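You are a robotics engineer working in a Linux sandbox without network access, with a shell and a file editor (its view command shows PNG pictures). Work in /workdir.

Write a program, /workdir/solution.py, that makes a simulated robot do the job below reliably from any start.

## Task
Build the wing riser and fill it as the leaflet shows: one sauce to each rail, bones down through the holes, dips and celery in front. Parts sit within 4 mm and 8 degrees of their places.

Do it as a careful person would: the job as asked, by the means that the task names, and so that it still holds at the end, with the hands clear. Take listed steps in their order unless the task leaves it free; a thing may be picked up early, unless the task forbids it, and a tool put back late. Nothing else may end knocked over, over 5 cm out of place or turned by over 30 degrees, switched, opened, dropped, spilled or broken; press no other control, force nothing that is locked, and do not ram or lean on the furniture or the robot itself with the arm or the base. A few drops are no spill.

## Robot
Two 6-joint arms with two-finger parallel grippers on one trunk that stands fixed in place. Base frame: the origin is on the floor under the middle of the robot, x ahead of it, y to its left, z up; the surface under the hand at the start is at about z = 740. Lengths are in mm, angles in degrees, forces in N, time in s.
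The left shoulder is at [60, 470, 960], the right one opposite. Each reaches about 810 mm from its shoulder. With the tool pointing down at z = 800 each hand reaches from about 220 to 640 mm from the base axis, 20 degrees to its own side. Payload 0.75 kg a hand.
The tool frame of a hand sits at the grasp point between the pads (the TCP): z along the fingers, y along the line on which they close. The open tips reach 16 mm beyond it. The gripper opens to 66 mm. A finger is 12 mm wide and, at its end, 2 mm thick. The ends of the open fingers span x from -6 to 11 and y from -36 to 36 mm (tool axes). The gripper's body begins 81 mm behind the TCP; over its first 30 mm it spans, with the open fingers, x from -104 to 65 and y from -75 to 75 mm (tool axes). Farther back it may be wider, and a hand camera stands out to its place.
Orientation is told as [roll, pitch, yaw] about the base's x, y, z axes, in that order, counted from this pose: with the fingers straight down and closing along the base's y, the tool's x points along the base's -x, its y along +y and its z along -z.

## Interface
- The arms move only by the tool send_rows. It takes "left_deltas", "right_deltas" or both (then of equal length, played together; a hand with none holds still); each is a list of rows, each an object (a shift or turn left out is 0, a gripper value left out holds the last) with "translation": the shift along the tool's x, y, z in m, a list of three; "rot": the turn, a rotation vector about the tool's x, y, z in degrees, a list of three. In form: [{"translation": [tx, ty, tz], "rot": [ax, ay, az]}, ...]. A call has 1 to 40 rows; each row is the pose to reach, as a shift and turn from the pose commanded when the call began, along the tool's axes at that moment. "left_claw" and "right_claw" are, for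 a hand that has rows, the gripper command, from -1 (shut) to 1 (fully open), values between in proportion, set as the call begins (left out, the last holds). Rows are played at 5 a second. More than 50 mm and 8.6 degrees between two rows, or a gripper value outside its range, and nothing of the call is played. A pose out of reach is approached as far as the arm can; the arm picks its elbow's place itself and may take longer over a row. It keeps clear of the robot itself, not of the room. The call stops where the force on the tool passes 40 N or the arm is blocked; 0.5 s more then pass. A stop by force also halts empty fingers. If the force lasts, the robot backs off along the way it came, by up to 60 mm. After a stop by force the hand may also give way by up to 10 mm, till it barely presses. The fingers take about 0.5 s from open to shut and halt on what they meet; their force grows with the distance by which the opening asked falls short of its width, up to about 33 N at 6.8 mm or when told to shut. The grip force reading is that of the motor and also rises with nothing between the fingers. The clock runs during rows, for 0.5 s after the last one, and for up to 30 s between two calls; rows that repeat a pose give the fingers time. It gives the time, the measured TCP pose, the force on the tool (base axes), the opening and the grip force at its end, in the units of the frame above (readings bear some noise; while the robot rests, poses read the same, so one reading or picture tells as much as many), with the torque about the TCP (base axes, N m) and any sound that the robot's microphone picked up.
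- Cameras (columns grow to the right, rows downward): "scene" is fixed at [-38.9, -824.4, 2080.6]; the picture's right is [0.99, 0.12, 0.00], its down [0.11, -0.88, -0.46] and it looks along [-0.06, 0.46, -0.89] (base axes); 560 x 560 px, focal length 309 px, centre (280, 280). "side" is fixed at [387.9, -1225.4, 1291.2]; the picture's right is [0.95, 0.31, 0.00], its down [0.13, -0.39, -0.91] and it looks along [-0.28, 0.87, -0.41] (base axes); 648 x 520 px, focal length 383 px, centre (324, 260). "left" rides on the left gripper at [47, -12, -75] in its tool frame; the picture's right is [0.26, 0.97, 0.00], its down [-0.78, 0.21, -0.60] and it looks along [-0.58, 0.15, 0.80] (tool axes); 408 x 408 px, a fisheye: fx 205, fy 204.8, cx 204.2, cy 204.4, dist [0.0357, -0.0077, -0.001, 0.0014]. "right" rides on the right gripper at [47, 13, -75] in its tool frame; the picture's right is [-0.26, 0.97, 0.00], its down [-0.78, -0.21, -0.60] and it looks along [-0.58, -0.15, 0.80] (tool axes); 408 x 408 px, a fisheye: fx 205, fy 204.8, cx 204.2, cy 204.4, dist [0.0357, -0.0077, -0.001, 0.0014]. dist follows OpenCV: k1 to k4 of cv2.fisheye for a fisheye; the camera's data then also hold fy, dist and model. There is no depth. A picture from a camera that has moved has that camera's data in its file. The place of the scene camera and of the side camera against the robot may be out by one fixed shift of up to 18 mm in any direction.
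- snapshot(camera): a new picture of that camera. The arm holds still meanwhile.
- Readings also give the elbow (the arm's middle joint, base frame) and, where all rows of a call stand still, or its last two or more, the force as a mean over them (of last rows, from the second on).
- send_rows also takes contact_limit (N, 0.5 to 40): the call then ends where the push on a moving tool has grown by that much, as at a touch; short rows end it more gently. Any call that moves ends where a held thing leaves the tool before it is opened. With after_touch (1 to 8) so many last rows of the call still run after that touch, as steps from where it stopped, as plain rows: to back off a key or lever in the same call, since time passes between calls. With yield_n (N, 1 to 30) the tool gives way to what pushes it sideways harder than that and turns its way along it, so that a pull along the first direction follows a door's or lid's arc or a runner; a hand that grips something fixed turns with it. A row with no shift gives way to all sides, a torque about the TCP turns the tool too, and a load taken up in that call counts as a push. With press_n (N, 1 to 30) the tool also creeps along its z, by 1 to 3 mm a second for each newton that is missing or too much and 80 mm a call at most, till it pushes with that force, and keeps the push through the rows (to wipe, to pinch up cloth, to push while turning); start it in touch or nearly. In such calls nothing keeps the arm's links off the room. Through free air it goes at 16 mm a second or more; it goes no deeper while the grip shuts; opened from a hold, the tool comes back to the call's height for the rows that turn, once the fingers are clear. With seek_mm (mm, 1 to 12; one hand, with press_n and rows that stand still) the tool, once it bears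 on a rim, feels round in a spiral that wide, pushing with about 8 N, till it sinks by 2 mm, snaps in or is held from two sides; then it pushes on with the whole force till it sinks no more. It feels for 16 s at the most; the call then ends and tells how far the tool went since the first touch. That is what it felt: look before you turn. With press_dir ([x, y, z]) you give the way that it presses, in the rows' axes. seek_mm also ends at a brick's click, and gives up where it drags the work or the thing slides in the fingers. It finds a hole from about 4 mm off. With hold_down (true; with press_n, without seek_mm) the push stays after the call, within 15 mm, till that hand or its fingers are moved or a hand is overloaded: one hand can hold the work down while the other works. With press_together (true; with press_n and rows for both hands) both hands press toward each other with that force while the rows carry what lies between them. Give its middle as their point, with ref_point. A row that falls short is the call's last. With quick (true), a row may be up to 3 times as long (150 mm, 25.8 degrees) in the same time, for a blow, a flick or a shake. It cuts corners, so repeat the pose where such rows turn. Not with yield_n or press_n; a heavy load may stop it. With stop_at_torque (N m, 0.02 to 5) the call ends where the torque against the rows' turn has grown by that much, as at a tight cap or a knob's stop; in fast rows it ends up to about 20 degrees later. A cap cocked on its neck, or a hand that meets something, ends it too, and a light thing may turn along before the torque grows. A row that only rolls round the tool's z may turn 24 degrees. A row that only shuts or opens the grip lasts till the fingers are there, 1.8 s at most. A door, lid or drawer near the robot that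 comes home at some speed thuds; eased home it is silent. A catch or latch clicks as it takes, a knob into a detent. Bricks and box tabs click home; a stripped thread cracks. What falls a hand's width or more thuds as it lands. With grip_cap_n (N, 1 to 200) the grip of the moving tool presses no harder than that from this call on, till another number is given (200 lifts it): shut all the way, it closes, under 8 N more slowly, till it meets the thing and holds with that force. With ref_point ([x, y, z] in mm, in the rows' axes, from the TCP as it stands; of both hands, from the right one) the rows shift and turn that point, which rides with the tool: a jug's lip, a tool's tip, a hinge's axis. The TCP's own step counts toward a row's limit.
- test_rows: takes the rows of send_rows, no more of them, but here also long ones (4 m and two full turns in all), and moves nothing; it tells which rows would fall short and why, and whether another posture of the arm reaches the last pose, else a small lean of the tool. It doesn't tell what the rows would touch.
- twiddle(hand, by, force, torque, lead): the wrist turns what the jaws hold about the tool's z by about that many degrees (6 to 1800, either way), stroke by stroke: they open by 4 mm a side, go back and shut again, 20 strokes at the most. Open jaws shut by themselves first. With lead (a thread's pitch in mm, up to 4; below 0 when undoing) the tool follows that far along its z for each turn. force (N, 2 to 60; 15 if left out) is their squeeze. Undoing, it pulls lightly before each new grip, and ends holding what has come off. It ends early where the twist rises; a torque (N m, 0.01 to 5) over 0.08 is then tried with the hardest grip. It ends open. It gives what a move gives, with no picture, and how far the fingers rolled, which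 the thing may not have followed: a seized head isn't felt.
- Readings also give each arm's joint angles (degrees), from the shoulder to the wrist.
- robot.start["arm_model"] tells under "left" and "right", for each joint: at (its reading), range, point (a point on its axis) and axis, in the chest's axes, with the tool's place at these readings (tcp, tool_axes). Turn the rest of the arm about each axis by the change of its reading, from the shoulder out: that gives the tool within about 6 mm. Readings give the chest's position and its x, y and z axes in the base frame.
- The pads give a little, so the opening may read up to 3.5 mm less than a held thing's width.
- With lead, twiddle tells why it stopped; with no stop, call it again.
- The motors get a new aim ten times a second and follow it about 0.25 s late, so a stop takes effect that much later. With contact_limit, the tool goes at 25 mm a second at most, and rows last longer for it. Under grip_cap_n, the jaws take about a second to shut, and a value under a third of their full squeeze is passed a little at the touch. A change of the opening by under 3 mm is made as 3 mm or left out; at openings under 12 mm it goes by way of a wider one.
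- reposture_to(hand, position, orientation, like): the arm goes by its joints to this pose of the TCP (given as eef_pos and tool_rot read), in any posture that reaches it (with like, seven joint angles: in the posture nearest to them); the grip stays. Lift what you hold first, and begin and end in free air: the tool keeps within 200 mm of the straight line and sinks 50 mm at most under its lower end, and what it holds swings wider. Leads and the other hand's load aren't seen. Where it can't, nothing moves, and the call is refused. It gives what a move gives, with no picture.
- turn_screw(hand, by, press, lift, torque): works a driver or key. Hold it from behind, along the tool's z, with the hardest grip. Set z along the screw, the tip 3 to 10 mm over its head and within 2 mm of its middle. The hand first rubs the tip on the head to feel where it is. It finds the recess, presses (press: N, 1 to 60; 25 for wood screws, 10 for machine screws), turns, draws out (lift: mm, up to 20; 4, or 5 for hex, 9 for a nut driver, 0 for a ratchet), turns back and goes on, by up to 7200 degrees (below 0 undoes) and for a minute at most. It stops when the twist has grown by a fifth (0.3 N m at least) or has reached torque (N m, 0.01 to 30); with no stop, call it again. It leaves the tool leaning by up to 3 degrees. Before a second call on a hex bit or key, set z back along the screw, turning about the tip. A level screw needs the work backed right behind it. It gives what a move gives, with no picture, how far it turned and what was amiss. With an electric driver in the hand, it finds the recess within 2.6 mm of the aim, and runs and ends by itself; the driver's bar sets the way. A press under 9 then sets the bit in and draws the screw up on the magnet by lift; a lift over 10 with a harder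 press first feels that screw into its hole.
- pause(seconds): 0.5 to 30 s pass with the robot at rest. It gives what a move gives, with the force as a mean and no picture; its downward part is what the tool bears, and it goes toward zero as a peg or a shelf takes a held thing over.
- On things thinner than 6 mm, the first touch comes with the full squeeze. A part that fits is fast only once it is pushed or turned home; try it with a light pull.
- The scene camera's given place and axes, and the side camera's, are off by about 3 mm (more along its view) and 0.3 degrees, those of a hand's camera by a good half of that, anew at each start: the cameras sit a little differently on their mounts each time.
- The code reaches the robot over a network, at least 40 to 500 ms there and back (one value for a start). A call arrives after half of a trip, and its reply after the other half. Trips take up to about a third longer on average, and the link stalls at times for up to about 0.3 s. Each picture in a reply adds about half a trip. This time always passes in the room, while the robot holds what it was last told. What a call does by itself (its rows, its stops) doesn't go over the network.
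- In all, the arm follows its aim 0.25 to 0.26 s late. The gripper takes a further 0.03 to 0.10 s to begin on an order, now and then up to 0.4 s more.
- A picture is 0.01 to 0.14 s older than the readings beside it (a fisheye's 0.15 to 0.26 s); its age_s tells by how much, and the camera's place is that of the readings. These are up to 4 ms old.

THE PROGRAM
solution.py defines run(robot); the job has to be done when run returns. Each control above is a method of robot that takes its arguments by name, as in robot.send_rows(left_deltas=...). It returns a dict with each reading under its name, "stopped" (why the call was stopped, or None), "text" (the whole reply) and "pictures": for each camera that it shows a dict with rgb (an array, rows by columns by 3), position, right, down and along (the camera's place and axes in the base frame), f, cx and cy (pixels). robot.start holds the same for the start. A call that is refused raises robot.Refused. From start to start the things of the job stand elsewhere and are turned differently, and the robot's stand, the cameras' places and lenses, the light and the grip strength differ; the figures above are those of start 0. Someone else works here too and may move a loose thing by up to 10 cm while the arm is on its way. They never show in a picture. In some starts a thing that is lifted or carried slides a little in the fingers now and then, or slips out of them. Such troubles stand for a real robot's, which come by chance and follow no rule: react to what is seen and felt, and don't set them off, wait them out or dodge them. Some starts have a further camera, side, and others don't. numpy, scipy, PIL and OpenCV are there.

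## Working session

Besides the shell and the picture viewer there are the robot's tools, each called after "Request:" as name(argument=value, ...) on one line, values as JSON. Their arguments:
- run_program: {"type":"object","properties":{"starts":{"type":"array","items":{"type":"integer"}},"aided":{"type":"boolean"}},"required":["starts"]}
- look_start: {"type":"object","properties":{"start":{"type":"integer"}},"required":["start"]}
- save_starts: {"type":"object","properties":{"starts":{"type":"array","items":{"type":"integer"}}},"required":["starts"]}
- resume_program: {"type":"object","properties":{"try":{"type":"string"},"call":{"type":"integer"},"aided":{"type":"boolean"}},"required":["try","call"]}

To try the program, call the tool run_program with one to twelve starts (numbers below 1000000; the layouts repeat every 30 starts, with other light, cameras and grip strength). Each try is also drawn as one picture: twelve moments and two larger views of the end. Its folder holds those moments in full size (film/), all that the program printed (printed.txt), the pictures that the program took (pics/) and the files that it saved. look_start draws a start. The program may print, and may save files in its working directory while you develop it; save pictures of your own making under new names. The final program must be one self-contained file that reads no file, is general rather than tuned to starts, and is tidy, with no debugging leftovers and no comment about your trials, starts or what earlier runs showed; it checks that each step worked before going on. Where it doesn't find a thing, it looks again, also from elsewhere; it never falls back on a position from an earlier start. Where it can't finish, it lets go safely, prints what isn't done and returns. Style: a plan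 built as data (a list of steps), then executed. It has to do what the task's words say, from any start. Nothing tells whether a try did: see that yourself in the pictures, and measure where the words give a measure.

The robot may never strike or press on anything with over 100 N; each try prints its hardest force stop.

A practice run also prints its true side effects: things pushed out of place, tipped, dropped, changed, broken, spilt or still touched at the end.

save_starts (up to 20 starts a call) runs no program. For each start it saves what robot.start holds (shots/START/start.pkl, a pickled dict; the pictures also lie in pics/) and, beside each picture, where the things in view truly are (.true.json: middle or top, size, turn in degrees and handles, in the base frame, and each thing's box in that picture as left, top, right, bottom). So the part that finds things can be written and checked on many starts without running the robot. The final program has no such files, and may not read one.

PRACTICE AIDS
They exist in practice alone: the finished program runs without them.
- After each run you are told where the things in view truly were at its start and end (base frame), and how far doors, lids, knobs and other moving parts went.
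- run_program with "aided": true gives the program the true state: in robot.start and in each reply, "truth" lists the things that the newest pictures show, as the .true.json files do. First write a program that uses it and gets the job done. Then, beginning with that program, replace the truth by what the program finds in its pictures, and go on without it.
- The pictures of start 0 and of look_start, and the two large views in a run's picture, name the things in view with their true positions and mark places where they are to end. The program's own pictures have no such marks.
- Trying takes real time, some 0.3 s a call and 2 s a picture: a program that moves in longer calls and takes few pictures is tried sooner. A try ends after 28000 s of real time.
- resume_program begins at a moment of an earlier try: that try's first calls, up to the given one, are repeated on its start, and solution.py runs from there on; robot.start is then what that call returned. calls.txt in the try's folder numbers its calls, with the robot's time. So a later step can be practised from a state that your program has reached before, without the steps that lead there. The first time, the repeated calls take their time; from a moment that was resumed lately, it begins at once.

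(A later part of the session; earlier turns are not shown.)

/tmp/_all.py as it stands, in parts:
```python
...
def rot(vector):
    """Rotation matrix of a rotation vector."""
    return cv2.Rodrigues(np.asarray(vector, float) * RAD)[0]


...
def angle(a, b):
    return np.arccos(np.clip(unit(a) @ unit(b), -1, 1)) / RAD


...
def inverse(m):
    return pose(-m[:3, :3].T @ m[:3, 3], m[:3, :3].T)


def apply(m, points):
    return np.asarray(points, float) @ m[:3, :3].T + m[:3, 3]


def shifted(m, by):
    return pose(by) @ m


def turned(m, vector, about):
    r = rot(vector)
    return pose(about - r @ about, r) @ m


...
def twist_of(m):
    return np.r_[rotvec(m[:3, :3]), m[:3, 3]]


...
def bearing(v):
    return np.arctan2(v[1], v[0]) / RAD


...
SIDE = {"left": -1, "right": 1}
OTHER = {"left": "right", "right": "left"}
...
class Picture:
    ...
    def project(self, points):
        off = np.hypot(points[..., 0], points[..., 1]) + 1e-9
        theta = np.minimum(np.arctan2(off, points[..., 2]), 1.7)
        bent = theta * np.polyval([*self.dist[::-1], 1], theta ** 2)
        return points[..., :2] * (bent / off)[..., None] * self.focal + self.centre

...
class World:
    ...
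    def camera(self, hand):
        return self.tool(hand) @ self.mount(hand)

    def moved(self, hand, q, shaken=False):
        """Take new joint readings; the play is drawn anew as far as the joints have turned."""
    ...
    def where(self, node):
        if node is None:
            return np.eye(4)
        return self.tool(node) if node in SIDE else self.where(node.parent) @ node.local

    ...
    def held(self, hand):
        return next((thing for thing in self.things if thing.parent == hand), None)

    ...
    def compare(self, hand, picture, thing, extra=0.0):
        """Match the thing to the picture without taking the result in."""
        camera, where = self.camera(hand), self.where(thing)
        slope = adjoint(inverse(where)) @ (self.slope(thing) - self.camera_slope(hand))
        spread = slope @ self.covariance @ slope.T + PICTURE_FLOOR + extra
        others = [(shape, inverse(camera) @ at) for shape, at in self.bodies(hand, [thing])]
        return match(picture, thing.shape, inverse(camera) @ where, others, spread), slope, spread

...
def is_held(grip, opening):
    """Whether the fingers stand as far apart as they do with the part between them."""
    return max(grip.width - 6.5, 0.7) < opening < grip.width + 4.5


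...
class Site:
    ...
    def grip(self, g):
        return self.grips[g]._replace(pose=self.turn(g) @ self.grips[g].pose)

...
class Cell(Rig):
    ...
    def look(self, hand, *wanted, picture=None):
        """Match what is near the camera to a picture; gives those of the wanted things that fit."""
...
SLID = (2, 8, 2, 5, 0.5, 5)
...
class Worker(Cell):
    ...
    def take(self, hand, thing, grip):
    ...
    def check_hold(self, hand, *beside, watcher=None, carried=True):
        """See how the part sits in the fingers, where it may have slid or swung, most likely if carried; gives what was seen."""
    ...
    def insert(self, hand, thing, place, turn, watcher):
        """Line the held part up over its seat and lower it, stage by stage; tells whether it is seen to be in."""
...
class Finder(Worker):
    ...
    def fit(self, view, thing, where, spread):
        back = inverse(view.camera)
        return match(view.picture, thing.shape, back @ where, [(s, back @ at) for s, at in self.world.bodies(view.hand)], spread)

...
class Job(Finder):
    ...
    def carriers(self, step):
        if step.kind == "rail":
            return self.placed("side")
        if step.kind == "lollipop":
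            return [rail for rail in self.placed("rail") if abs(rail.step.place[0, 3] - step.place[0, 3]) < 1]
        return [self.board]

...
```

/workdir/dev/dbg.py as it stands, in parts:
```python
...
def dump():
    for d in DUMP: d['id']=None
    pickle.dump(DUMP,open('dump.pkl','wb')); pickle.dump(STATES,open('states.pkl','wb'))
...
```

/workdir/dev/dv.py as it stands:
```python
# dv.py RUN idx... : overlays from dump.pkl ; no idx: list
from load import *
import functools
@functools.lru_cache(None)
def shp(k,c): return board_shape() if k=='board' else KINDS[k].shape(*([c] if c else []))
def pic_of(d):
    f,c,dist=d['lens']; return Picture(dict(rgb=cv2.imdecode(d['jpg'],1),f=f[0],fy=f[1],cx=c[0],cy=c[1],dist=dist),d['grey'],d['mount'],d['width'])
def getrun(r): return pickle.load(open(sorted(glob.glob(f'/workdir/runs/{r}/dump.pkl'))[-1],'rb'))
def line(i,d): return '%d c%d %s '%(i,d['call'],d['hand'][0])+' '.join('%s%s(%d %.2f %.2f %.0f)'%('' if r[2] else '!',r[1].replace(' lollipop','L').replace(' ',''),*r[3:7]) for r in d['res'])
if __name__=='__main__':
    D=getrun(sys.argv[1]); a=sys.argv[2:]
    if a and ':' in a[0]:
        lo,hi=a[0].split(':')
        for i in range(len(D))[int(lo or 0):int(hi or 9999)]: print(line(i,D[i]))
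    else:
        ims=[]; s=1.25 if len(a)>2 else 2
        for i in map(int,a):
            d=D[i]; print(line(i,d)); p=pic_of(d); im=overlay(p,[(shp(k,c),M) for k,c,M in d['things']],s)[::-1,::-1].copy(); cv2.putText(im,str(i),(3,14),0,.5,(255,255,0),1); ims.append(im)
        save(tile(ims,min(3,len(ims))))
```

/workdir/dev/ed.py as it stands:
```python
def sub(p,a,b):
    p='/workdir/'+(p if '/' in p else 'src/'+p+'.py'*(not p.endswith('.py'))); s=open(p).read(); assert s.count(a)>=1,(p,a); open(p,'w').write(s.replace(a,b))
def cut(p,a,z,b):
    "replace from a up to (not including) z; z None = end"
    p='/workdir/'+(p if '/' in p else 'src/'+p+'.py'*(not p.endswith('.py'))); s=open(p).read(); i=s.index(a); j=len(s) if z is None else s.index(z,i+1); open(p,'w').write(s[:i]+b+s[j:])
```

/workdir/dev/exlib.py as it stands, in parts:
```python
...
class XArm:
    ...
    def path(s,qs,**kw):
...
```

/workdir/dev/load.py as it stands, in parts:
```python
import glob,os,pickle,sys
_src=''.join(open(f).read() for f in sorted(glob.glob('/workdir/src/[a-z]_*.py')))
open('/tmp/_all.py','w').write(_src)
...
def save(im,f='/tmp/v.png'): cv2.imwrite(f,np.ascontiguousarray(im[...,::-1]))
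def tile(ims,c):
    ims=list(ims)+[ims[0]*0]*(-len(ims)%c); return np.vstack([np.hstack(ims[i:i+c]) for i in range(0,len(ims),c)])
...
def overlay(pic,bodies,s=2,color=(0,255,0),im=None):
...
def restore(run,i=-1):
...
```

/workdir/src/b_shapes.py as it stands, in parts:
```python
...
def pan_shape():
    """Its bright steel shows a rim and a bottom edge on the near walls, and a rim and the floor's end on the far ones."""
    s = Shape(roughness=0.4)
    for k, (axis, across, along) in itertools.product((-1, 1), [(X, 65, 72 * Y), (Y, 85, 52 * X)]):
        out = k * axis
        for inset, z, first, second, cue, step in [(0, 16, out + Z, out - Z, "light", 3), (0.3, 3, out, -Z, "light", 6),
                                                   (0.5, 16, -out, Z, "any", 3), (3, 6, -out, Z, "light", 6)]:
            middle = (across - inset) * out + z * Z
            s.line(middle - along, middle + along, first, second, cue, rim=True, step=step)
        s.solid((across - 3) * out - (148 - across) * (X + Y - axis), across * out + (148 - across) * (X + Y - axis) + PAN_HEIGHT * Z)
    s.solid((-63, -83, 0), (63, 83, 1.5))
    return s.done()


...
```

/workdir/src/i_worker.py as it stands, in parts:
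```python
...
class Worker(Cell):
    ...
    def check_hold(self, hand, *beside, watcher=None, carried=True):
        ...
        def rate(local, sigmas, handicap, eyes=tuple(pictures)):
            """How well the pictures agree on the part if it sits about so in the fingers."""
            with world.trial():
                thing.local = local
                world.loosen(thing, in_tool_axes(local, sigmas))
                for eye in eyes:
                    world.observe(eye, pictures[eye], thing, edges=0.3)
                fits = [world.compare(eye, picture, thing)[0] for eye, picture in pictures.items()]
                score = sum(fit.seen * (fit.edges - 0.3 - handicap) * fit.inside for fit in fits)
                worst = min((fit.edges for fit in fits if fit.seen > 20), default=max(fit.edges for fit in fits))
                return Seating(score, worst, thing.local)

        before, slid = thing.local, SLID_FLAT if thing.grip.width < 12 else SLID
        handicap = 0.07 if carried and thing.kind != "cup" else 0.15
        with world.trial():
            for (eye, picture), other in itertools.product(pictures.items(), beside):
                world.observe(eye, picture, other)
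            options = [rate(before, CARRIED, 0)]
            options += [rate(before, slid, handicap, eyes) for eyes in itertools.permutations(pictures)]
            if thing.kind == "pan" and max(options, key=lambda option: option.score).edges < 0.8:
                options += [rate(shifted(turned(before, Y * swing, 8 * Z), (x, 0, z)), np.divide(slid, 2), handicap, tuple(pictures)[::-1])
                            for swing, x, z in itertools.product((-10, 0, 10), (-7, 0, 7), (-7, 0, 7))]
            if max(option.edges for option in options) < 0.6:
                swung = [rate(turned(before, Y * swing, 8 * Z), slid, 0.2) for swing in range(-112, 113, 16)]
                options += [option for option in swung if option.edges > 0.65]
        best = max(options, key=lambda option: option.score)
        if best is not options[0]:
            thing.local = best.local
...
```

View /tmp/v.png

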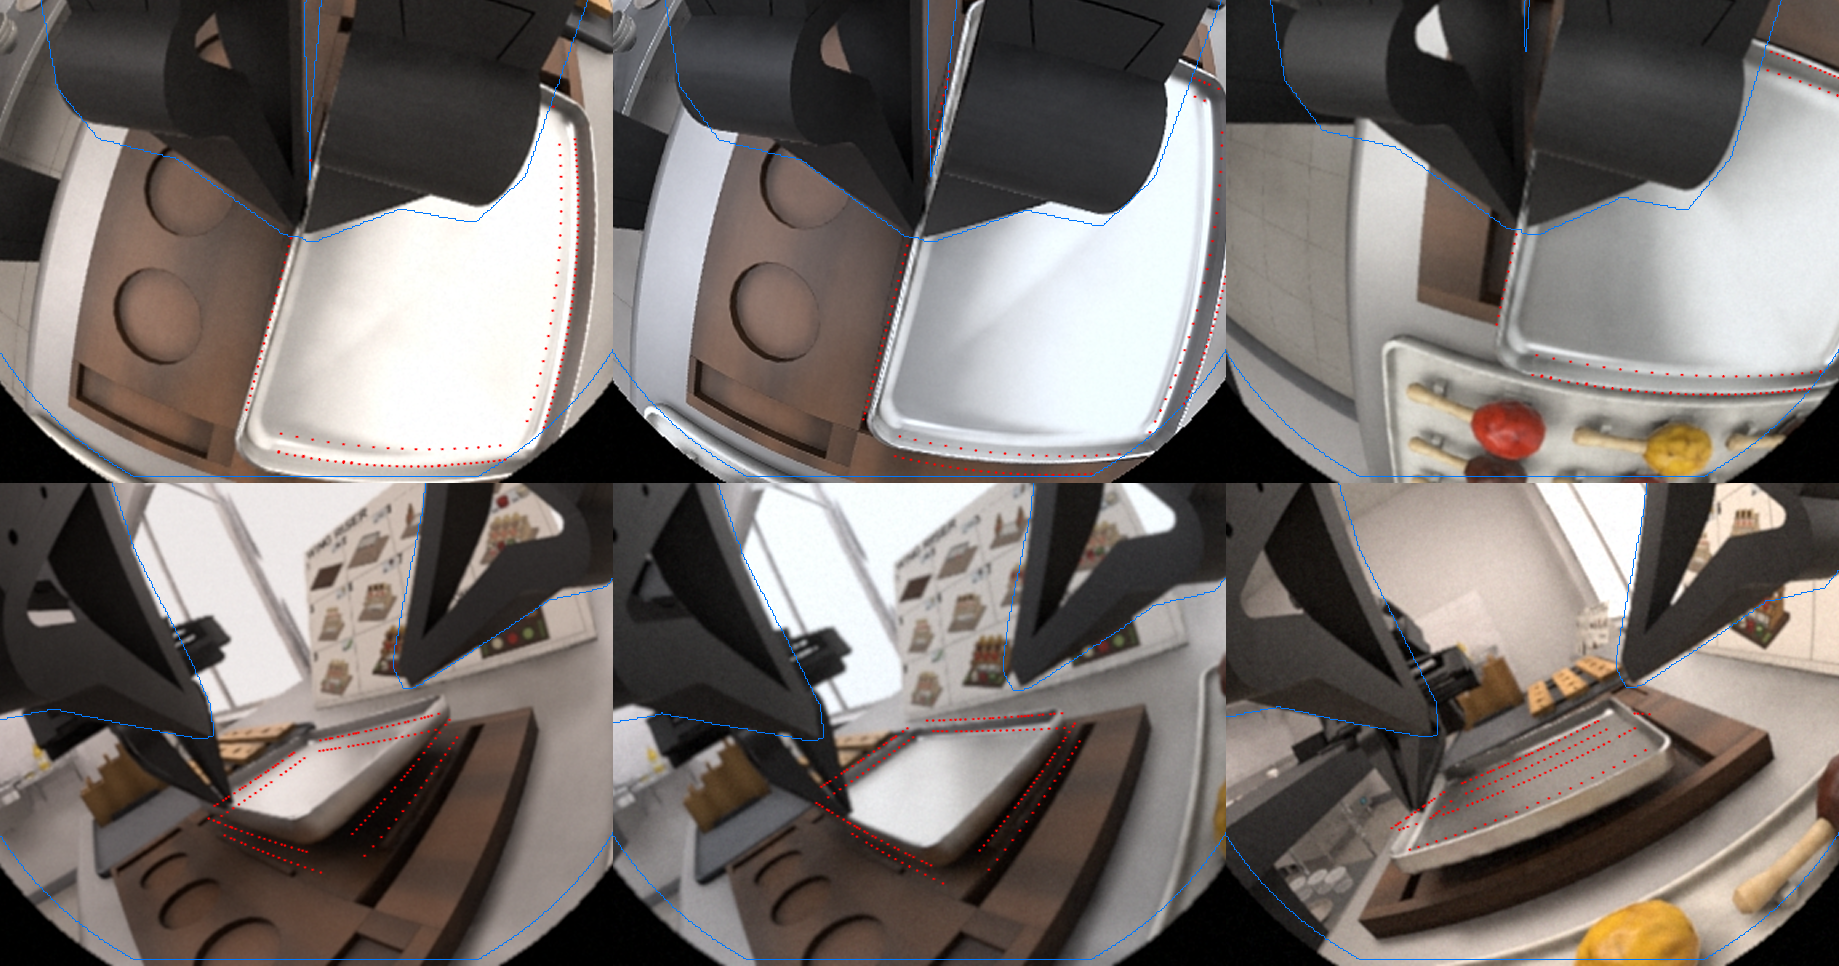

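```bash
cd /workdir; python3 - <<'E'
import sys; sys.path.insert(0,'dev')
from ed import *
sub('i_worker','if thing.kind == "pan" and max(options, key=lambda option: option.score).edges < 0.8:','if thing.kind == "pan" and max(options, key=lambda option: option.score).edges < (0.85 if carried else 0.65):')
E
cat > /tmp/pf.py <<'E'
import sys; sys.path.insert(0,'/workdir/dev')
from dv import *
def T(d,name):
    t=d['truth']; t=t['things'] if isinstance(t,dict) else t
    return next((x for x in t if name in x['name']),None)
if not os.path.exists('/tmp/pans2.pkl'):
    C=[]
    for f in sorted(glob.glob('/workdir/runs/02[5-9]_*/dump.pkl')):
        run=f.split('/')[-2]; D=pickle.load(open(f,'rb')); SS=pickle.load(open(f.replace('dump','states'),'rb'))
        for si,S in enumerate(SS[:-2]):
            if S['tag']=='step' and S['todo'] and S['todo'][0][0]=='pan' and SS[si+1]['tag']=='put' and not any(t[2] in SIDE for t in S['things'] if isinstance(t[2],str)):
                C.append((run,si,[d for d in D if S['call']<d['call']<=SS[si+1]['call']],[d for d in D if SS[si+1]['call']<d['call']<=SS[si+2]['call']][:8]))
    pickle.dump(C,open('/tmp/pans2.pkl','wb'))
C=pickle.load(open('/tmp/pans2.pkl','rb'))
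def replay(run,si,A,Q,kick=None):
    job=restore(run,si); W=job.world; Q=list(Q); j2=restore(run,si+1); hand=A[0]['hand']; t=[t for t in W.things if t.kind=='pan'][0]; grip=j2.world.held(hand).grip
    def go(d):
        for h in SIDE:
            if np.abs(W.joints[h]-d['joints'][h]).max()>0: W.moved(h,d['joints'][h])
        W.widths[d['hand']]=d['width']
    def err(d,d2,seen):
        pan=T(d2,'pan') or T(d,'pan'); b=T(d2,'board') or T(d,'board') or B0
        if not pan or not b: return (0,)*6
        B=W.where(job.board); P=W.where(t)
        est=apply(inverse(B)@P,[0,0,8])-[40,0,8]; tr=rot(Z*-bearing(B[:3,0]))@(np.array(pan['centre'])-b['centre'])-[40,0,16]
        return (*(est-tr),angle(P[:3,2],B[:3,2])-pan['tilt'],seen,min(W.compare(x['hand'],pic_of(x),t)[0].edges for x in (d,d2)))
    B0=None; pre=[]
    for d in A[:-1]: go(d); pre.append(len(job.look(hand,t,picture=pic_of(d))))
    job.close_on=lambda *a:None; job.take(hand,t,grip)
    go(A[-1]); job.picture=lambda h:pic_of(A[-1]); job.check_hold(hand); out=[]
    if kick is not None: t.local=shifted(turned(t.local,Y*kick[0],8*Z),(kick[1],0,kick[2]))
    job.picture=lambda h:pic_of(Q.pop(0))
    while len(Q)>1:
        if Q[0]['hand']!=hand or not is_held(t.grip,Q[0]['width']): break
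        w=OTHER[hand] if Q[1]['hand']!=hand else None
        d=Q[0]; d2=Q[1] if w else d; go(d2); go(d); seen=job.check_hold(hand,job.board,watcher=w,carried=not out)
        out.append(err(d,d2,seen.count(t)))
    return np.array(out),pre,twist_of(turned(t.local,0*Y,Z)@grip.pose)
if __name__=='__main__':
    R=[]; rng=np.random.default_rng(1)
    for run,si,A,Q in C:
        o,pre,inh=replay(run,si,A,Q,rng.normal(size=3)*[6,3,3] if len(sys.argv)>1 else None)
        if len(o):
            R.append(o); bad=np.abs(o[:,:4]).max()>2.4 or o[:,4].min()<2 or 0 in pre
            if bad: print(run,si,pre,inh.round()[[1,3,5]],' | '.join('%.1f %.1f %.1f t%.1f s%d e%.2f'%tuple(x) for x in o[:3]))
    R=np.vstack(R); print(len(C),len(R),'mean',R.mean(0),'rms',np.sqrt((R**2).mean(0)))
E
cd /tmp; time (python3 pf.py > pe1.txt &  python3 pf.py kick > pe2.txt; wait); cat pe1.txt; cut -c1-150 pe2.txt
```

```text
025_start121 2 [1, 1, 1] [ 1. -1.  1.] 0.3 2.0 -1.1 t-2.8 s1 e0.74 | 1.1 -0.4 -1.2 t1.0 s2 e0.91 | 1.2 0.3 -1.3 t0.8 s2 e0.88
025_start129 2 [1, 1, 1] [-1.  0.  2.] -0.2 -2.7 -0.8 t-0.3 s1 e0.67 | 0.3 -2.1 -0.8 t1.2 s2 e0.69 | 0.3 -2.0 -0.9 t1.0 s2 e0.68
025_start131 2 [1, 1, 1] [ 1. -2.  1.] -0.5 2.6 -1.0 t-2.3 s1 e0.76 | 0.7 0.3 -1.4 t1.6 s2 e0.83 | 1.1 0.2 -0.6 t1.1 s2 e0.81
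025_start133 2 [1, 1, 1] [-1.  1.  4.] -0.8 -1.9 -0.7 t-0.8 s1 e0.60 | 0.4 -2.1 -0.4 t-0.3 s2 e0.65 | 0.2 -2.3 -0.2 t-0.3 s2 e0.69
025_start135 2 [1, 1, 1] [-0. -1.  3.] -0.3 1.4 -1.5 t-0.3 s1 e0.83 | -0.4 -0.0 -0.2 t-0.3 s2 e0.88 | -0.5 -0.2 -0.2 t0.7 s2 e0.89
025_start142 2 [1, 1, 1] [ 0. -4.  3.] -0.8 0.5 -1.2 t-0.9 s1 e0.72 | 0.2 1.3 -0.9 t-1.1 s2 e0.84 | 1.0 1.2 -0.6 t-0.7 s2 e0.84
026_start121 2 [1, 1, 1] [ 1. -2.  3.] -0.1 2.1 -1.2 t-2.8 s1 e0.79 | 0.3 -0.3 -1.1 t0.4 s2 e0.84 | 1.2 0.1 -0.2 t-0.0 s2 e0.88
026_start124 12 [1, 1, 1] [-1. -2. 11.] 0.5 2.6 -4.1 t-2.3 s2 e0.57 | 0.1 3.0 -3.9 t-1.9 s2 e0.62 | 0.3 2.3 -3.5 t-0.9 s2 e0.61
026_start149 2 [1, 1, 1] [-4. -3. 10.] -0.1 -0.4 -0.4 t0.6 s2 e0.85 | -0.4 -2.1 -1.2 t-0.9 s1 e0.94 | -0.1 -1.4 -1.5 t-1.3 s1 e0.94
026_start16 3 [1, 1, 1] [ 1. -1.  3.] 0.3 0.4 0.0 t-0.7 s1 e0.70 | 0.8 0.3 -0.5 t-0.1 s2 e0.80 | 1.1 0.0 -1.3 t0.4 s2 e0.76
027_start121 2 [1, 1, 1] [-1.  0.  3.] -0.4 -1.3 -2.6 t-2.6 s2 e0.53 | -0.0 -1.7 -2.9 t1.7 s2 e0.60 | -0.5 -1.8 -1.8 t-0.3 s1 e0.63
027_start129 2 [1, 1, 1] [-0. -1.  4.] -0.6 -2.2 -1.4 t-0.1 s1 e0.58 | 0.2 -2.2 -1.7 t-1.1 s1 e0.62 | 0.2 -2.5 -1.6 t0.9 s1 e0.69
027_start132 3 [1, 1, 1] [ 1. -1.  2.] 0.1 -0.1 0.5 t0.1 s1 e0.84 | 0.6 0.8 -0.9 t0.6 s2 e0.89 | 0.8 0.7 -0.4 t0.4 s2 e0.89
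027_start16 3 [1, 1, 1] [12. -1. 18.] 1.8 -3.0 -14.8 t-8.9 s1 e0.36 | 0.0 -3.2 -5.4 t-3.5 s2 e0.56 | -0.3 -3.3 -4.5 t-3.9 s2 e0.54
029_start152 2 [1, 1, 1] [ 6. -5.  8.] 0.6 8.5 -3.4 t1.5 s1 e0.30 | 0.6 -0.0 -1.7 t-0.0 s2 e0.66 | 1.6 -0.3 0.3 t-0.2 s1 e0.74
029_start155 2 [1, 1, 1] [-1. -3.  2.] 0.3 1.7 0.4 t-0.3 s1 e0.83 | 0.7 1.8 -0.8 t-0.1 s2 e0.83 | 0.7 2.2 -1.1 t0.1 s2 e0.84
029_start157 2 [1, 1, 1] [ 0. -0.  2.] -0.6 2.2 -1.3 t-0.3 s1 e0.81 | -0.4 -0.6 -0.2 t0.1 s2 e0.80 | -0.1 -0.6 0.1 t-0.2 s2 e0.83
029_start158 2 [1, 1, 1] [-1.  2.  2.] 0.6 -2.1 -0.5 t0.2 s2 e0.66 | 1.7 -1.8 -0.2 t0.8 s2 e0.69 | -0.5 -2.4 -1.3 t0.8 s1 e0.72
029_start170 2 [1, 1, 1] [ 1. -0.  5.] -0.1 -0.3 4.0 t-2.3 s0 e0.81 | -0.8 0.3 3.5 t0.7 s0 e0.78 | -1.1 0.2 3.7 t1.2 s0 e0.79
029_start174 6 [1, 1, 0, 0, 0] [ 2. 10.  3.] 0.1 -0.3 -0.0 t-0.4 s2 e0.82 | 0.5 -0.4 0.8 t-0.1 s2 e0.75 | 0.4 0.0 1.1 t-0.0 s2 e0.75
029_start174 13 [1, 1, 1] [3. 2. 5.] 0.0 -0.3 -2.0 t-0.5 s1 e0.69 | 0.5 -0.6 -2.3 t1.2 s1 e0.68 | 0.4 -0.7 -2.1 t1.2 s1 e0.69
029_start174 17 [1, 1, 1, 1, 1] [-2.  5. -0.] -0.8 -0.2 1.7 t-0.4 s1 e0.82 | -0.7 0.6 0.5 t-0.4 s1 e0.80 | 0.4 -0.2 0.0 t-0.0 s2 e0.86
44 156 mean [ 0.22 -0.25 -0.83 -0.14  1.76  0.77] rms [0.57 1.41 1.84 1.22 1.82 0.78]
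025_start126 5 [1, 1, 1] [ 1. -2. -1.] -0.8 -2.2 -1.2 t-0.2 s1 e0.63 | 0.0 -0.3 -1.3 t0.9 s2 e0.74 | 0.7 -0.1 -0.6 t-0.0 s2 e0.78
025_start129 2 [1, 1, 1] [-1.  0.  1.] -0.2 -2.7 -0.8 t-0.3 s1 e0.67 | 0.3 -2.1 -0.8 t1.1 s2 e0.68 | 0.3 -2.0 -0.8 t1.0 s2 e0.68
026_start124 12 [1, 1, 1] [-1. -2. 11.] 0.6 2.8 -4.2 t-2.5 s2 e0.56 | 0.1 3.1 -4.0 t-2.0 s2 e0.63 | 0.2 2.6 -3.7 t-1.0 s2 e0.57
026_start149 2 [1, 1, 1] [-4. -3. 10.] 0.2 1.7 -1.1 t0.3 s2 e0.83 | -0.4 -2.3 -1.3 t-1.1 s1 e0.95 | -0.1 -1.6 -1.6 t-1.4 s1 e0.93
027_start121 2 [1, 1, 1] [-0. -0.  4.] -0.0 -3.1 1.4 t-0.7 s0 e0.78 | 0.2 -3.2 1.5 t3.5 s0 e0.84 | -0.4 -3.3 1.4 t3.0 s0 e0.85
027_start16 3 [1, 1, 1] [ 12. -10.  17.] 1.3 -9.9 8.3 t-5.1 s0 e0.35 | 0.8 4.1 -6.6 t-3.2 s2 e0.56 | 0.6 4.6 -5.7 t-3.4 s2 e0.58
029_start152 2 [1, 1, 1] [ 6. -3. 11.] 1.3 -7.1 2.1 t-5.3 s0 e0.77 | 0.2 -3.0 -2.9 t-0.9 s1 e0.52 | 1.9 -2.3 -0.6 t-0.8 s1 e0.60
029_start154 2 [1, 1, 1] [-4.  0. -0.] -5.7 0.9 -3.6 t9.3 s1 e0.36 | -6.3 -0.1 -1.7 t9.5 s2 e0.63 | -0.0 0.2 0.1 t-1.2 s2 e0.88
029_start170 2 [1, 1, 1] [ 1. -1.  5.] 0.1 -1.7 1.1 t-1.2 s1 e0.79 | -0.2 -0.6 -0.4 t0.0 s2 e0.80 | -0.3 -0.7 -0.3 t0.5 s2 e0.81
029_start174 6 [1, 1, 0, 0, 0] [ 2. 10.  3.] 0.1 -0.3 -0.0 t-0.3 s2 e0.82 | 0.5 -0.3 0.8 t-0.2 s2 e0.77 | 0.4 0.0 1.1 t-0.0 s2 e0.75
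029_start174 13 [1, 1, 1] [3. 9. 6.] 0.1 6.8 -0.9 t0.1 s1 e0.79 | 0.7 6.5 -1.3 t0.4 s1 e0.61 | 0.7 6.5 -1.0 t0.1 s1 e0.70
029_start174 17 [1, 1, 1, 1, 1] [-2.  5. -0.] -0.8 -0.1 1.8 t-0.5 s1 e0.82 | -0.7 0.6 0.4 t-0.5 s1 e0.81 | 0.4 -0.2 -0.0 t-0.1 s2 e0.86
44 156 mean [ 0.23 -0.1  -0.61  0.08  1.82  0.78] rms [0.89 1.86 1.52 1.51 1.88 0.79]
real	4m0.108s
user	7m12.590s
sys	0m8.448s
```

```bash
cd /workdir; python3 - <<'E'
import sys; sys.path.insert(0,'dev')
from ed import *
sub('i_worker','SLID_FLAT if thing.grip.width < 12 else SLID','SLID_FLAT if thing.kind == "side" and thing.grip.width < 12 else SLID')
E
cd /tmp; python3 pf.py > pe1.txt & sleep 5; cd /workdir; sed -i '/def pan_shape/,/def lolli/ s/roughness=0.4/roughness=0.75/' src/b_shapes.py; cd /tmp; python3 pf.py > pe2.txt; wait;  cut -c1-150 pe1.txt pe2.txt
```

```text
025_start129 2 [1, 1, 1] [-1.  0.  1.] 0.3 -2.6 -0.7 t0.1 s2 e0.65 | 0.3 -2.1 -0.8 t1.2 s2 e0.68 | 0.3 -2.1 -0.8 t1.1 s2 e0.67
025_start131 2 [1, 1, 1] [ 1. -2.  1.] -0.5 2.6 -1.0 t-2.3 s1 e0.76 | 0.7 0.3 -1.4 t1.6 s2 e0.83 | 1.1 0.2 -0.6 t1.1 s2 e0.81
025_start133 2 [1, 1, 1] [-1.  1.  4.] -0.1 -2.5 -0.6 t-0.3 s2 e0.59 | 0.6 -2.4 -0.4 t-0.1 s2 e0.65 | 0.3 -2.4 -0.3 t-0.4 s2 e0.71
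025_start135 2 [1, 1, 1] [-0. -1.  3.] -0.3 1.4 -1.5 t-0.3 s1 e0.83 | -0.4 -0.0 -0.2 t-0.3 s2 e0.88 | -0.5 -0.2 -0.2 t0.7 s2 e0.89
026_start121 2 [1, 1, 1] [ 1. -2.  3.] -0.0 2.3 -1.0 t-2.7 s1 e0.80 | 0.3 -0.2 -1.0 t0.4 s2 e0.86 | 1.2 0.1 -0.2 t-0.1 s2 e0.86
026_start124 12 [1, 1, 1] [-1. -3.  4.] 1.4 0.5 -1.9 t-1.2 s1 e0.63 | 0.7 0.5 -1.0 t-0.1 s2 e0.64 | 0.9 -0.1 -0.5 t0.6 s2 e0.59
026_start137 4 [1, 1, 1] [-1.  3.  3.] 0.4 -2.2 -0.6 t-0.0 s2 e0.65 | 0.1 -2.7 -0.7 t1.5 s2 e0.68 | 0.2 -2.0 -1.4 t1.0 s2 e0.69
026_start16 3 [1, 1, 1] [ 1. -1.  3.] 0.3 0.4 0.0 t-0.7 s1 e0.70 | 0.8 0.3 -0.5 t-0.1 s2 e0.80 | 1.1 0.0 -1.3 t0.4 s2 e0.76
027_start129 2 [1, 1, 1] [-0. -0.  4.] -0.8 5.9 1.7 t3.2 s1 e0.53 | 0.4 -2.1 -1.6 t-0.8 s1 e0.61 | 0.7 -2.4 -1.2 t0.9 s2 e0.66
027_start132 3 [1, 1, 1] [ 1. -1.  2.] 0.1 -0.1 0.5 t0.1 s1 e0.84 | 0.6 0.8 -0.9 t0.6 s2 e0.89 | 0.8 0.7 -0.4 t0.4 s2 e0.89
027_start16 3 [1, 1, 1] [12. -3.  6.] 0.8 9.2 -0.5 t-0.2 s2 e0.47 | 1.1 0.8 -0.7 t0.7 s2 e0.70 | 0.8 0.6 -0.1 t0.7 s2 e0.67
029_start152 2 [1, 1, 1] [ 5. -5.  7.] 1.2 1.9 -3.0 t-1.6 s0 e0.72 | 0.8 -0.1 -1.7 t0.2 s2 e0.66 | 1.8 0.3 0.5 t-0.4 s1 e0.72
029_start155 2 [1, 1, 1] [-1. -3.  2.] 0.3 1.7 0.4 t-0.3 s1 e0.83 | 0.7 1.8 -0.8 t-0.1 s2 e0.83 | 0.7 2.2 -1.1 t0.1 s2 e0.84
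029_start170 2 [1, 1, 1] [ 1. -0.  5.] -0.1 -0.3 4.0 t-2.3 s0 e0.81 | -0.8 0.3 3.5 t0.7 s0 e0.78 | -1.1 0.2 3.7 t1.2 s0 e0.79
029_start174 6 [1, 1, 0, 0, 0] [ 2. -1. 15.] -2.9 3.6 -16.4 t-1.1 s2 e0.90 | -2.6 3.3 -17.7 t1.0 s2 e0.78 | -2.2 4.1 -15.1 t-0.0 s2 e0.63
029_start174 13 [1, 1, 1] [3. 2. 5.] 0.0 -0.3 -2.0 t-0.5 s1 e0.69 | 0.5 -0.6 -2.3 t1.2 s1 e0.68 | 0.4 -0.7 -2.1 t1.2 s1 e0.69
029_start174 17 [1, 1, 1, 1, 1] [-2.  5. -0.] -1.5 -4.3 -14.4 t-1.7 s1 e0.37 | -2.0 -4.7 -16.8 t3.8 s2 e0.71 | -1.4 -5.2 -16.8 t4.9 s2 e0.68
44 156 mean [ 0.22 -0.13 -1.22  0.16  1.84  0.78] rms [0.76 1.6  3.56 0.9  1.89 0.78]
025_start129 2 [1, 1, 1] [-1. -0.  2.] 0.3 -2.5 -0.6 t0.1 s2 e0.71 | 0.3 -2.1 -0.8 t1.2 s2 e0.76 | 0.3 -2.0 -0.8 t1.0 s2 e0.75
027_start126 2 [1, 1, 1] [ 0. -2.  1.] -0.7 2.0 -1.8 t1.6 s1 e0.82 | 0.1 -0.1 -0.7 t1.1 s2 e0.85 | 0.1 -0.9 -1.1 t0.4 s2 e0.93
029_start152 2 [1, 1, 1] [ 5. -6.  9.] 0.7 -0.1 -1.2 t-0.1 s2 e0.78 | 1.6 -0.3 -2.1 t0.3 s2 e0.77 | 2.7 -0.7 -0.7 t0.4 s1 e0.78
029_start157 2 [1, 1, 1] [ 0. -0.  2.] -0.9 1.8 -1.2 t-0.6 s1 e0.84 | -0.6 -0.6 -0.1 t-0.0 s2 e0.84 | -0.3 -0.5 0.1 t-0.2 s2 e0.88
029_start170 2 [1, 1, 1] [ 1. -0.  5.] -0.2 -0.3 4.1 t-2.5 s0 e0.87 | -0.8 -1.0 1.0 t-0.3 s1 e0.83 | -0.6 -0.7 -0.0 t0.4 s2 e0.87
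029_start174 6 [1, 1, 0, 1, 1] [ 2. 10.  3.] 0.0 -0.2 0.0 t-0.4 s2 e0.88 | -0.1 -0.5 -1.3 t1.5 s2 e0.66 | 0.3 -0.3 0.6 t-0.1 s2 e0.86
029_start174 13 [1, 1, 1] [3. 2. 5.] -0.0 -0.4 -2.1 t-0.5 s1 e0.72 | 0.5 -0.6 -2.3 t1.2 s1 e0.75 | 0.4 -0.7 -2.1 t1.2 s1 e0.78
44 156 mean [ 0.34 -0.2  -0.58  0.21  1.93  0.86] rms [0.65 0.68 0.9  0.67 1.95 0.86]
```

```bash
cd /workdir; python3 - <<'E'
import sys; sys.path.insert(0,'dev')
from ed import *
sub('b_shapes','(0, 16, out + Z','(0, 15.6, out + Z'); sub('b_shapes','(0.5, 16, -out','(0.5, 15.6, -out')
sub('i_worker','(fit.edges - 0.3 - handicap) * fit.inside for fit in fits)','(fit.edges - 0.3 - handicap) * fit.inside - min(fit.misfit, 60) / 2 for fit in fits)')
E
cat > /tmp/ae.py <<'E'
import sys,time; sys.path.insert(0,'/workdir/dev')
if sys.argv[1]=='old':
    import glob; _g=glob.glob; glob.glob=lambda p:_g(p.replace('/workdir/src/','/tmp/src_pre30/'))
from dv import *
def TT(d,name):
    t=d['truth']; t=t['things'] if isinstance(t,dict) else t
    return [x for x in t if name in x['name']]
NAME={'side':'side','rail':'rail','lollipop':'lolli'}; CEN={'side':(0,0,58.5),'rail':(0,0,5),'lollipop':(0,0,-22.8)}
R={}; rng=np.random.default_rng(1); t0=time.process_time()
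for f in sorted(glob.glob('/workdir/runs/029_*/dump.pkl'))[::int(sys.argv[2])]:
  run=f.split('/')[-2]; D=pickle.load(open(f,'rb')); SS=pickle.load(open(f.replace('dump','states'),'rb'))
  for si,S in enumerate(SS[:-1]):
    if S['tag']!='put' or S['todo'][0][0]=='pan': continue
    Q=[d for d in D if S['call']<d['call']<=SS[si+1]['call']][:6]
    job=restore(run,si); W=job.world; hand=[h for h in SIDE if W.held(h)][0]; t=W.held(hand); car=job.carriers(job.todo[0]); out=[]
    kick=rng.normal(size=3)*[6,3,3]*(len(sys.argv)>3); l0=t.local.copy()
    t.local=shifted(turned(t.local,Y*kick[0],8*Z),(kick[1],0,kick[2]))
    job.picture=lambda h:pic_of(Q.pop(0))
    while len(Q)>1:
        if Q[0]['hand']!=hand or not is_held(t.grip,Q[0]['width']): break
        w=OTHER[hand] if Q[1]['hand']!=hand else None
        for h in SIDE:
            if np.abs(W.joints[h]-Q[0]['joints'][h]).max()>0: W.moved(h,Q[0]['joints'][h])
        W.widths[hand]=Q[0]['width']
        if w: W.widths[w]=Q[1]['width']
        d=Q[0]; d2=Q[1] if w else d; seen=job.check_hold(hand,*car,watcher=w,carried=not out); B=W.where(job.board); P=W.where(t)
        if t.kind in NAME:
            b=TT(d2,'board') or TT(d,'board'); c=TT(d2,NAME[t.kind])+TT(d,NAME[t.kind])
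            if not b or not c: break
            est=apply(P,CEN[t.kind])-apply(B,(0,0,-8)); x=min(c,key=lambda x:np.linalg.norm(np.array(x['centre'])-b[0]['centre']-est))
            out.append((*(est-x['centre']+b[0]['centre']),angle(P[:3,2],B[:3,2])-x['tilt'],2-seen.count(t)))
        else:
            tw=twist_of(inverse(l0)@t.local); out.append((*tw[3:],angle(l0[:3,2],t.local[:3,2]),2-seen.count(t)))
    if out:
        o=np.array(out); R.setdefault(t.kind,[]).append(o)
        if np.abs(o[-1,:3]).max()>2.8 or abs(o[-1,3])>4: print(run,si,t,' | '.join('%.1f %.1f %.1f t%.1f u%d'%tuple(x) for x in o))
for k,v in R.items(): A=np.vstack(v); print(k,len(A),'mean',A.mean(0),'rms',np.sqrt((A**2).mean(0)))
print('cpu',time.process_time()-t0)
E
cd /tmp; python3 ae.py old 1 > pe1.txt & sleep 6; python3 ae.py new 1 > pe2.txt; wait;  cut -c1-150 pe1.txt pe2.txt
```

```text
029_start155 6 side 0.8 -4.8 1.1 t1.0 u1 | 1.9 -4.3 -0.2 t-0.8 u0 | 2.8 -3.3 -0.8 t-0.2 u2
029_start155 10 rail 0.4 0.7 -0.1 t-0.1 u0 | -0.4 0.1 0.9 t0.1 u0 | -0.0 -0.4 3.3 t0.1 u1
029_start155 47 green cup -0.3 -1.2 6.8 t4.7 u0 | -0.3 -1.2 6.8 t4.6 u0 | -0.5 -1.3 6.7 t4.7 u0
029_start174 52 pale cup -0.5 1.4 -7.1 t3.3 u0 | -0.5 1.5 -7.0 t3.5 u0 | -0.4 1.5 -7.0 t3.4 u0
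029_start174 59 celery 1.2 -0.0 0.6 t8.2 u0 | 1.2 -0.1 1.0 t8.4 u0 | 1.2 -0.2 1.2 t8.6 u0
side 66 mean [ 0.3  -0.38  0.86  0.02  0.11] rms [1.   1.13 1.25 0.66 0.41]
rail 99 mean [-0.11  0.19  0.89 -0.12  0.1 ] rms [0.48 0.69 1.33 0.68 0.4 ]
lollipop 303 mean [-0.33  0.06  1.26 -0.41  0.  ] rms [0.78 0.62 1.36 0.86 0.  ]
cup 96 mean [0.08 0.13 0.03 0.86 0.05] rms [0.4  0.63 1.76 1.3  0.23]
celery 54 mean [-0.16  0.01  0.27  1.45  0.22] rms [0.49 0.12 0.87 2.33 0.47]
cpu 247.07169435400002
029_start152 48 celery -1.9 0.3 1.7 t10.1 u0 | -1.8 0.3 1.9 t10.2 u0 | -1.6 0.3 1.9 t10.6 u0
029_start155 6 side 3.0 -4.2 -2.2 t0.8 u1 | 1.1 -4.1 0.0 t-0.6 u0 | 2.1 -3.2 -0.3 t-0.5 u1
029_start155 10 rail 0.4 0.7 -0.1 t-0.1 u0 | -0.4 0.1 0.9 t0.1 u0 | -0.0 -0.4 3.3 t0.1 u1
029_start155 47 green cup -0.4 -1.2 6.7 t4.8 u0 | -0.4 -1.2 6.8 t4.7 u0 | -0.5 -1.3 6.7 t4.8 u0
029_start165 40 pale cup 0.9 0.4 -0.4 t6.9 u0 | 0.7 0.4 -0.3 t6.8 u0 | 0.8 0.3 -0.4 t6.9 u0
029_start166 50 celery -1.7 -0.2 1.6 t7.6 u0 | -1.6 -0.2 1.5 t7.6 u0 | -1.6 -0.2 1.3 t7.7 u0
029_start170 47 celery -1.1 0.5 -2.7 t8.0 u0 | -1.2 0.4 -2.7 t7.5 u0 | -1.3 0.4 -2.7 t7.3 u0
029_start174 52 pale cup -0.4 1.3 -7.1 t3.1 u0 | -0.5 1.5 -7.1 t3.1 u0 | -0.4 1.5 -7.0 t3.2 u0
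side 66 mean [ 0.37 -0.4   0.55  0.1   0.03] rms [1.08 1.1  1.22 0.49 0.17]
rail 99 mean [-0.11  0.2   0.75 -0.05  0.03] rms [0.48 0.7  1.01 0.47 0.17]
lollipop 303 mean [-0.34  0.06  1.26 -0.41  0.  ] rms [0.78 0.62 1.36 0.84 0.  ]
cup 96 mean [0.13 0.11 0.03 1.05 0.05] rms [0.4  0.61 1.77 1.76 0.23]
celery 54 mean [-0.4   0.03  0.23  2.13  0.2 ] rms [0.72 0.16 1.11 3.64 0.45]
cpu 305.924510998
```

```bash
cd /tmp; python3 ae.py old 2 k > pe1.txt & sleep 6; python3 ae.py new 2 k > pe2.txt; wait;  cut -c1-150 pe1.txt pe2.txt
```

```text
029_start152 32 brown lollipop 3.5 0.4 0.4 t10.9 u0 | 4.4 1.5 1.1 t11.2 u0 | 3.5 1.5 1.4 t10.8 u0
029_start152 48 celery -1.9 0.3 1.9 t9.7 u0 | -1.7 0.3 1.7 t9.7 u0 | -1.6 0.3 1.7 t10.4 u0
029_start155 6 side 0.4 -4.7 3.8 t1.0 u1 | 1.9 -4.2 4.3 t0.5 u1 | 2.6 -3.2 3.6 t-0.1 u1
029_start155 10 rail 0.3 0.7 1.8 t5.3 u2 | -0.5 -0.0 2.8 t6.6 u2 | -0.0 -0.5 3.4 t0.3 u1
029_start155 12 rail 0.2 2.2 7.4 t1.2 u2 | 0.3 2.3 7.2 t1.0 u2 | 0.2 2.6 7.0 t1.8 u2
029_start155 47 green cup -0.3 -1.2 6.8 t4.7 u0 | -0.3 -1.2 6.8 t4.6 u0 | -0.5 -1.3 6.6 t4.7 u0
029_start155 50 celery 0.2 -0.3 1.5 t5.1 u0 | 0.3 -0.2 1.4 t5.5 u0 | 0.4 -0.2 1.0 t5.7 u0
029_start166 43 pale cup -0.3 -0.4 -1.7 t8.5 u0 | -0.2 -0.7 -2.0 t8.3 u1 | -0.5 -0.6 -2.1 t8.0 u1
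029_start166 45 red cup -0.0 -1.8 1.2 t2.9 u0 | -0.0 -2.9 1.4 t3.1 u0 | -0.0 -3.4 1.5 t3.2 u0
029_start166 50 celery -2.1 0.2 2.6 t9.0 u0 | -1.9 0.0 1.8 t8.3 u0 | -1.7 0.0 1.7 t7.9 u0
029_start170 18 rail -1.9 4.4 6.6 t2.2 u2 | -1.5 4.3 6.7 t1.0 u2 | -1.5 4.5 6.3 t2.6 u2
029_start170 41 pale cup 0.2 -0.4 1.1 t0.9 u0 | 1.7 -0.4 1.0 t2.0 u0 | 3.3 -0.4 1.1 t4.6 u0
029_start170 47 celery -1.1 0.5 -2.5 t7.8 u0 | -1.2 0.5 -2.6 t7.4 u0 | -1.3 0.6 -2.6 t7.4 u0
029_start175 7 side 3.5 -6.0 -0.2 t0.1 u1 | 4.9 -6.2 -0.5 t-0.5 u1 | 5.7 -7.6 0.1 t0.8 u1
029_start175 15 rail 1.6 2.9 -4.4 t8.1 u2 | 1.5 2.7 -3.6 t8.1 u2 | 1.3 2.8 -4.2 t6.9 u2
side 36 mean [ 0.7  -0.88  1.23  0.19  0.22] rms [1.77 2.33 1.67 0.43 0.47]
rail 54 mean [-0.09  0.75  1.26  0.96  0.61] rms [0.67 1.64 2.84 2.32 1.08]
lollipop 168 mean [-0.38  0.01  1.18  0.28  0.02] rms [1.05 0.67 1.36 1.72 0.15]
cup 48 mean [ 0.12 -0.18  0.74  2.27  0.19] rms [0.7  1.12 1.99 3.05 0.48]
celery 25 mean [-0.37  0.07 -0.1   4.46  0.24] rms [1.5  0.28 1.75 5.65 0.49]
cpu 137.51693861500002
029_start152 48 celery -1.9 0.3 1.9 t10.2 u0 | -1.8 0.3 1.8 t10.0 u0 | -1.6 0.3 1.9 t10.6 u0
029_start155 6 side 3.4 -4.2 -2.1 t0.6 u1 | 1.9 -4.4 -0.1 t-1.0 u0 | 2.7 -3.4 -0.7 t-0.4 u2
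029_start155 10 rail 0.4 0.7 -0.0 t0.0 u0 | -0.4 0.1 0.9 t0.1 u0 | -0.0 -0.4 3.3 t0.2 u1
029_start155 47 green cup -0.2 -1.2 6.8 t4.7 u0 | -0.3 -1.2 6.9 t4.7 u0 | -0.4 -1.2 6.7 t4.8 u0
029_start155 52 celery 5.4 -4.2 -14.1 t4.4 u2 | 5.3 -4.3 -14.3 t4.6 u1 | 5.3 -4.3 -14.3 t4.6 u2
029_start166 45 red cup -0.0 -1.8 1.2 t2.9 u0 | -0.0 -2.9 1.4 t3.1 u0 | -0.0 -3.4 1.5 t3.2 u0
029_start170 41 pale cup -0.6 1.0 0.7 t2.7 u0 | 2.8 -0.5 0.9 t4.4 u0 | 3.7 -0.5 1.1 t5.4 u0
029_start170 47 celery -1.1 0.6 -2.6 t7.9 u0 | -1.2 0.6 -2.6 t7.6 u0 | -1.3 0.6 -2.6 t7.4 u0
side 36 mean [ 0.32 -0.4   0.61  0.16  0.11] rms [1.29 1.35 1.7  0.46 0.41]
rail 54 mean [-0.1   0.2   0.89  0.06  0.13] rms [0.42 0.78 1.26 0.46 0.45]
lollipop 168 mean [-0.47 -0.01  1.22  0.08  0.01] rms [0.84 0.61 1.36 0.77 0.08]
cup 48 mean [ 0.21 -0.18  0.56  1.55  0.  ] rms [0.72 0.95 1.83 2.11 0.  ]
celery 25 mean [-0.   -0.38 -1.68  3.88  0.28] rms [2.07 1.5  5.11 5.02 0.66]
cpu 171.422832738
```

```bash
cat > /tmp/av.py <<'E'
import sys,time; sys.path.insert(0,'/workdir/dev')
from dv import *
ims=[]
for a in sys.argv[1:]:
    run,si=a.split(':'); si=int(si); D=getrun(run); SS=pickle.load(open(f'/workdir/runs/{run}/states.pkl','rb'))
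    Q=[d for d in D if SS[si]['call']<d['call']<=SS[si+1]['call']][:2]
    job=restore(run,si); W=job.world; hand=[h for h in SIDE if W.held(h)][0]; t=W.held(hand); car=job.carriers(job.todo[0]); P=[pic_of(d) for d in Q]; PP=list(P)
    job.picture=lambda h:PP.pop(0)
    for h in SIDE: W.moved(h,Q[0]['joints'][h])
    for d in Q: W.widths[d['hand']]=d['width']
    job.check_hold(hand,*car,watcher=OTHER[hand])
    for d,p in zip(Q,P):
        M=inverse(W.camera(d['hand']))@W.where(t); M0=min((m for k,c,m in d['things'] if k==t.kind),key=lambda m:np.linalg.norm((m-M)[:3,3])); s=4 if t.shape.radius<60 else 2
        im=overlay(p,[(t.shape,M0)],s,(0,0,255)); im=overlay(p,[(t.shape,M)],s,(255,0,0),im)
        u=(p.project(apply(M,t.shape.middle))*s).astype(int)+200; ims.append(np.pad(im,((200,200),(200,200),(0,0)))[u[1]-180:u[1]+180,u[0]-190:u[0]+190][::-1,::-1])
save(tile(ims[0::2]+ims[1::2],len(ims)//2))
E
cd /tmp; python3 av.py 029_start152:48 029_start166:50 029_start165:40 029_start155:6
```

```text
(no output)
```

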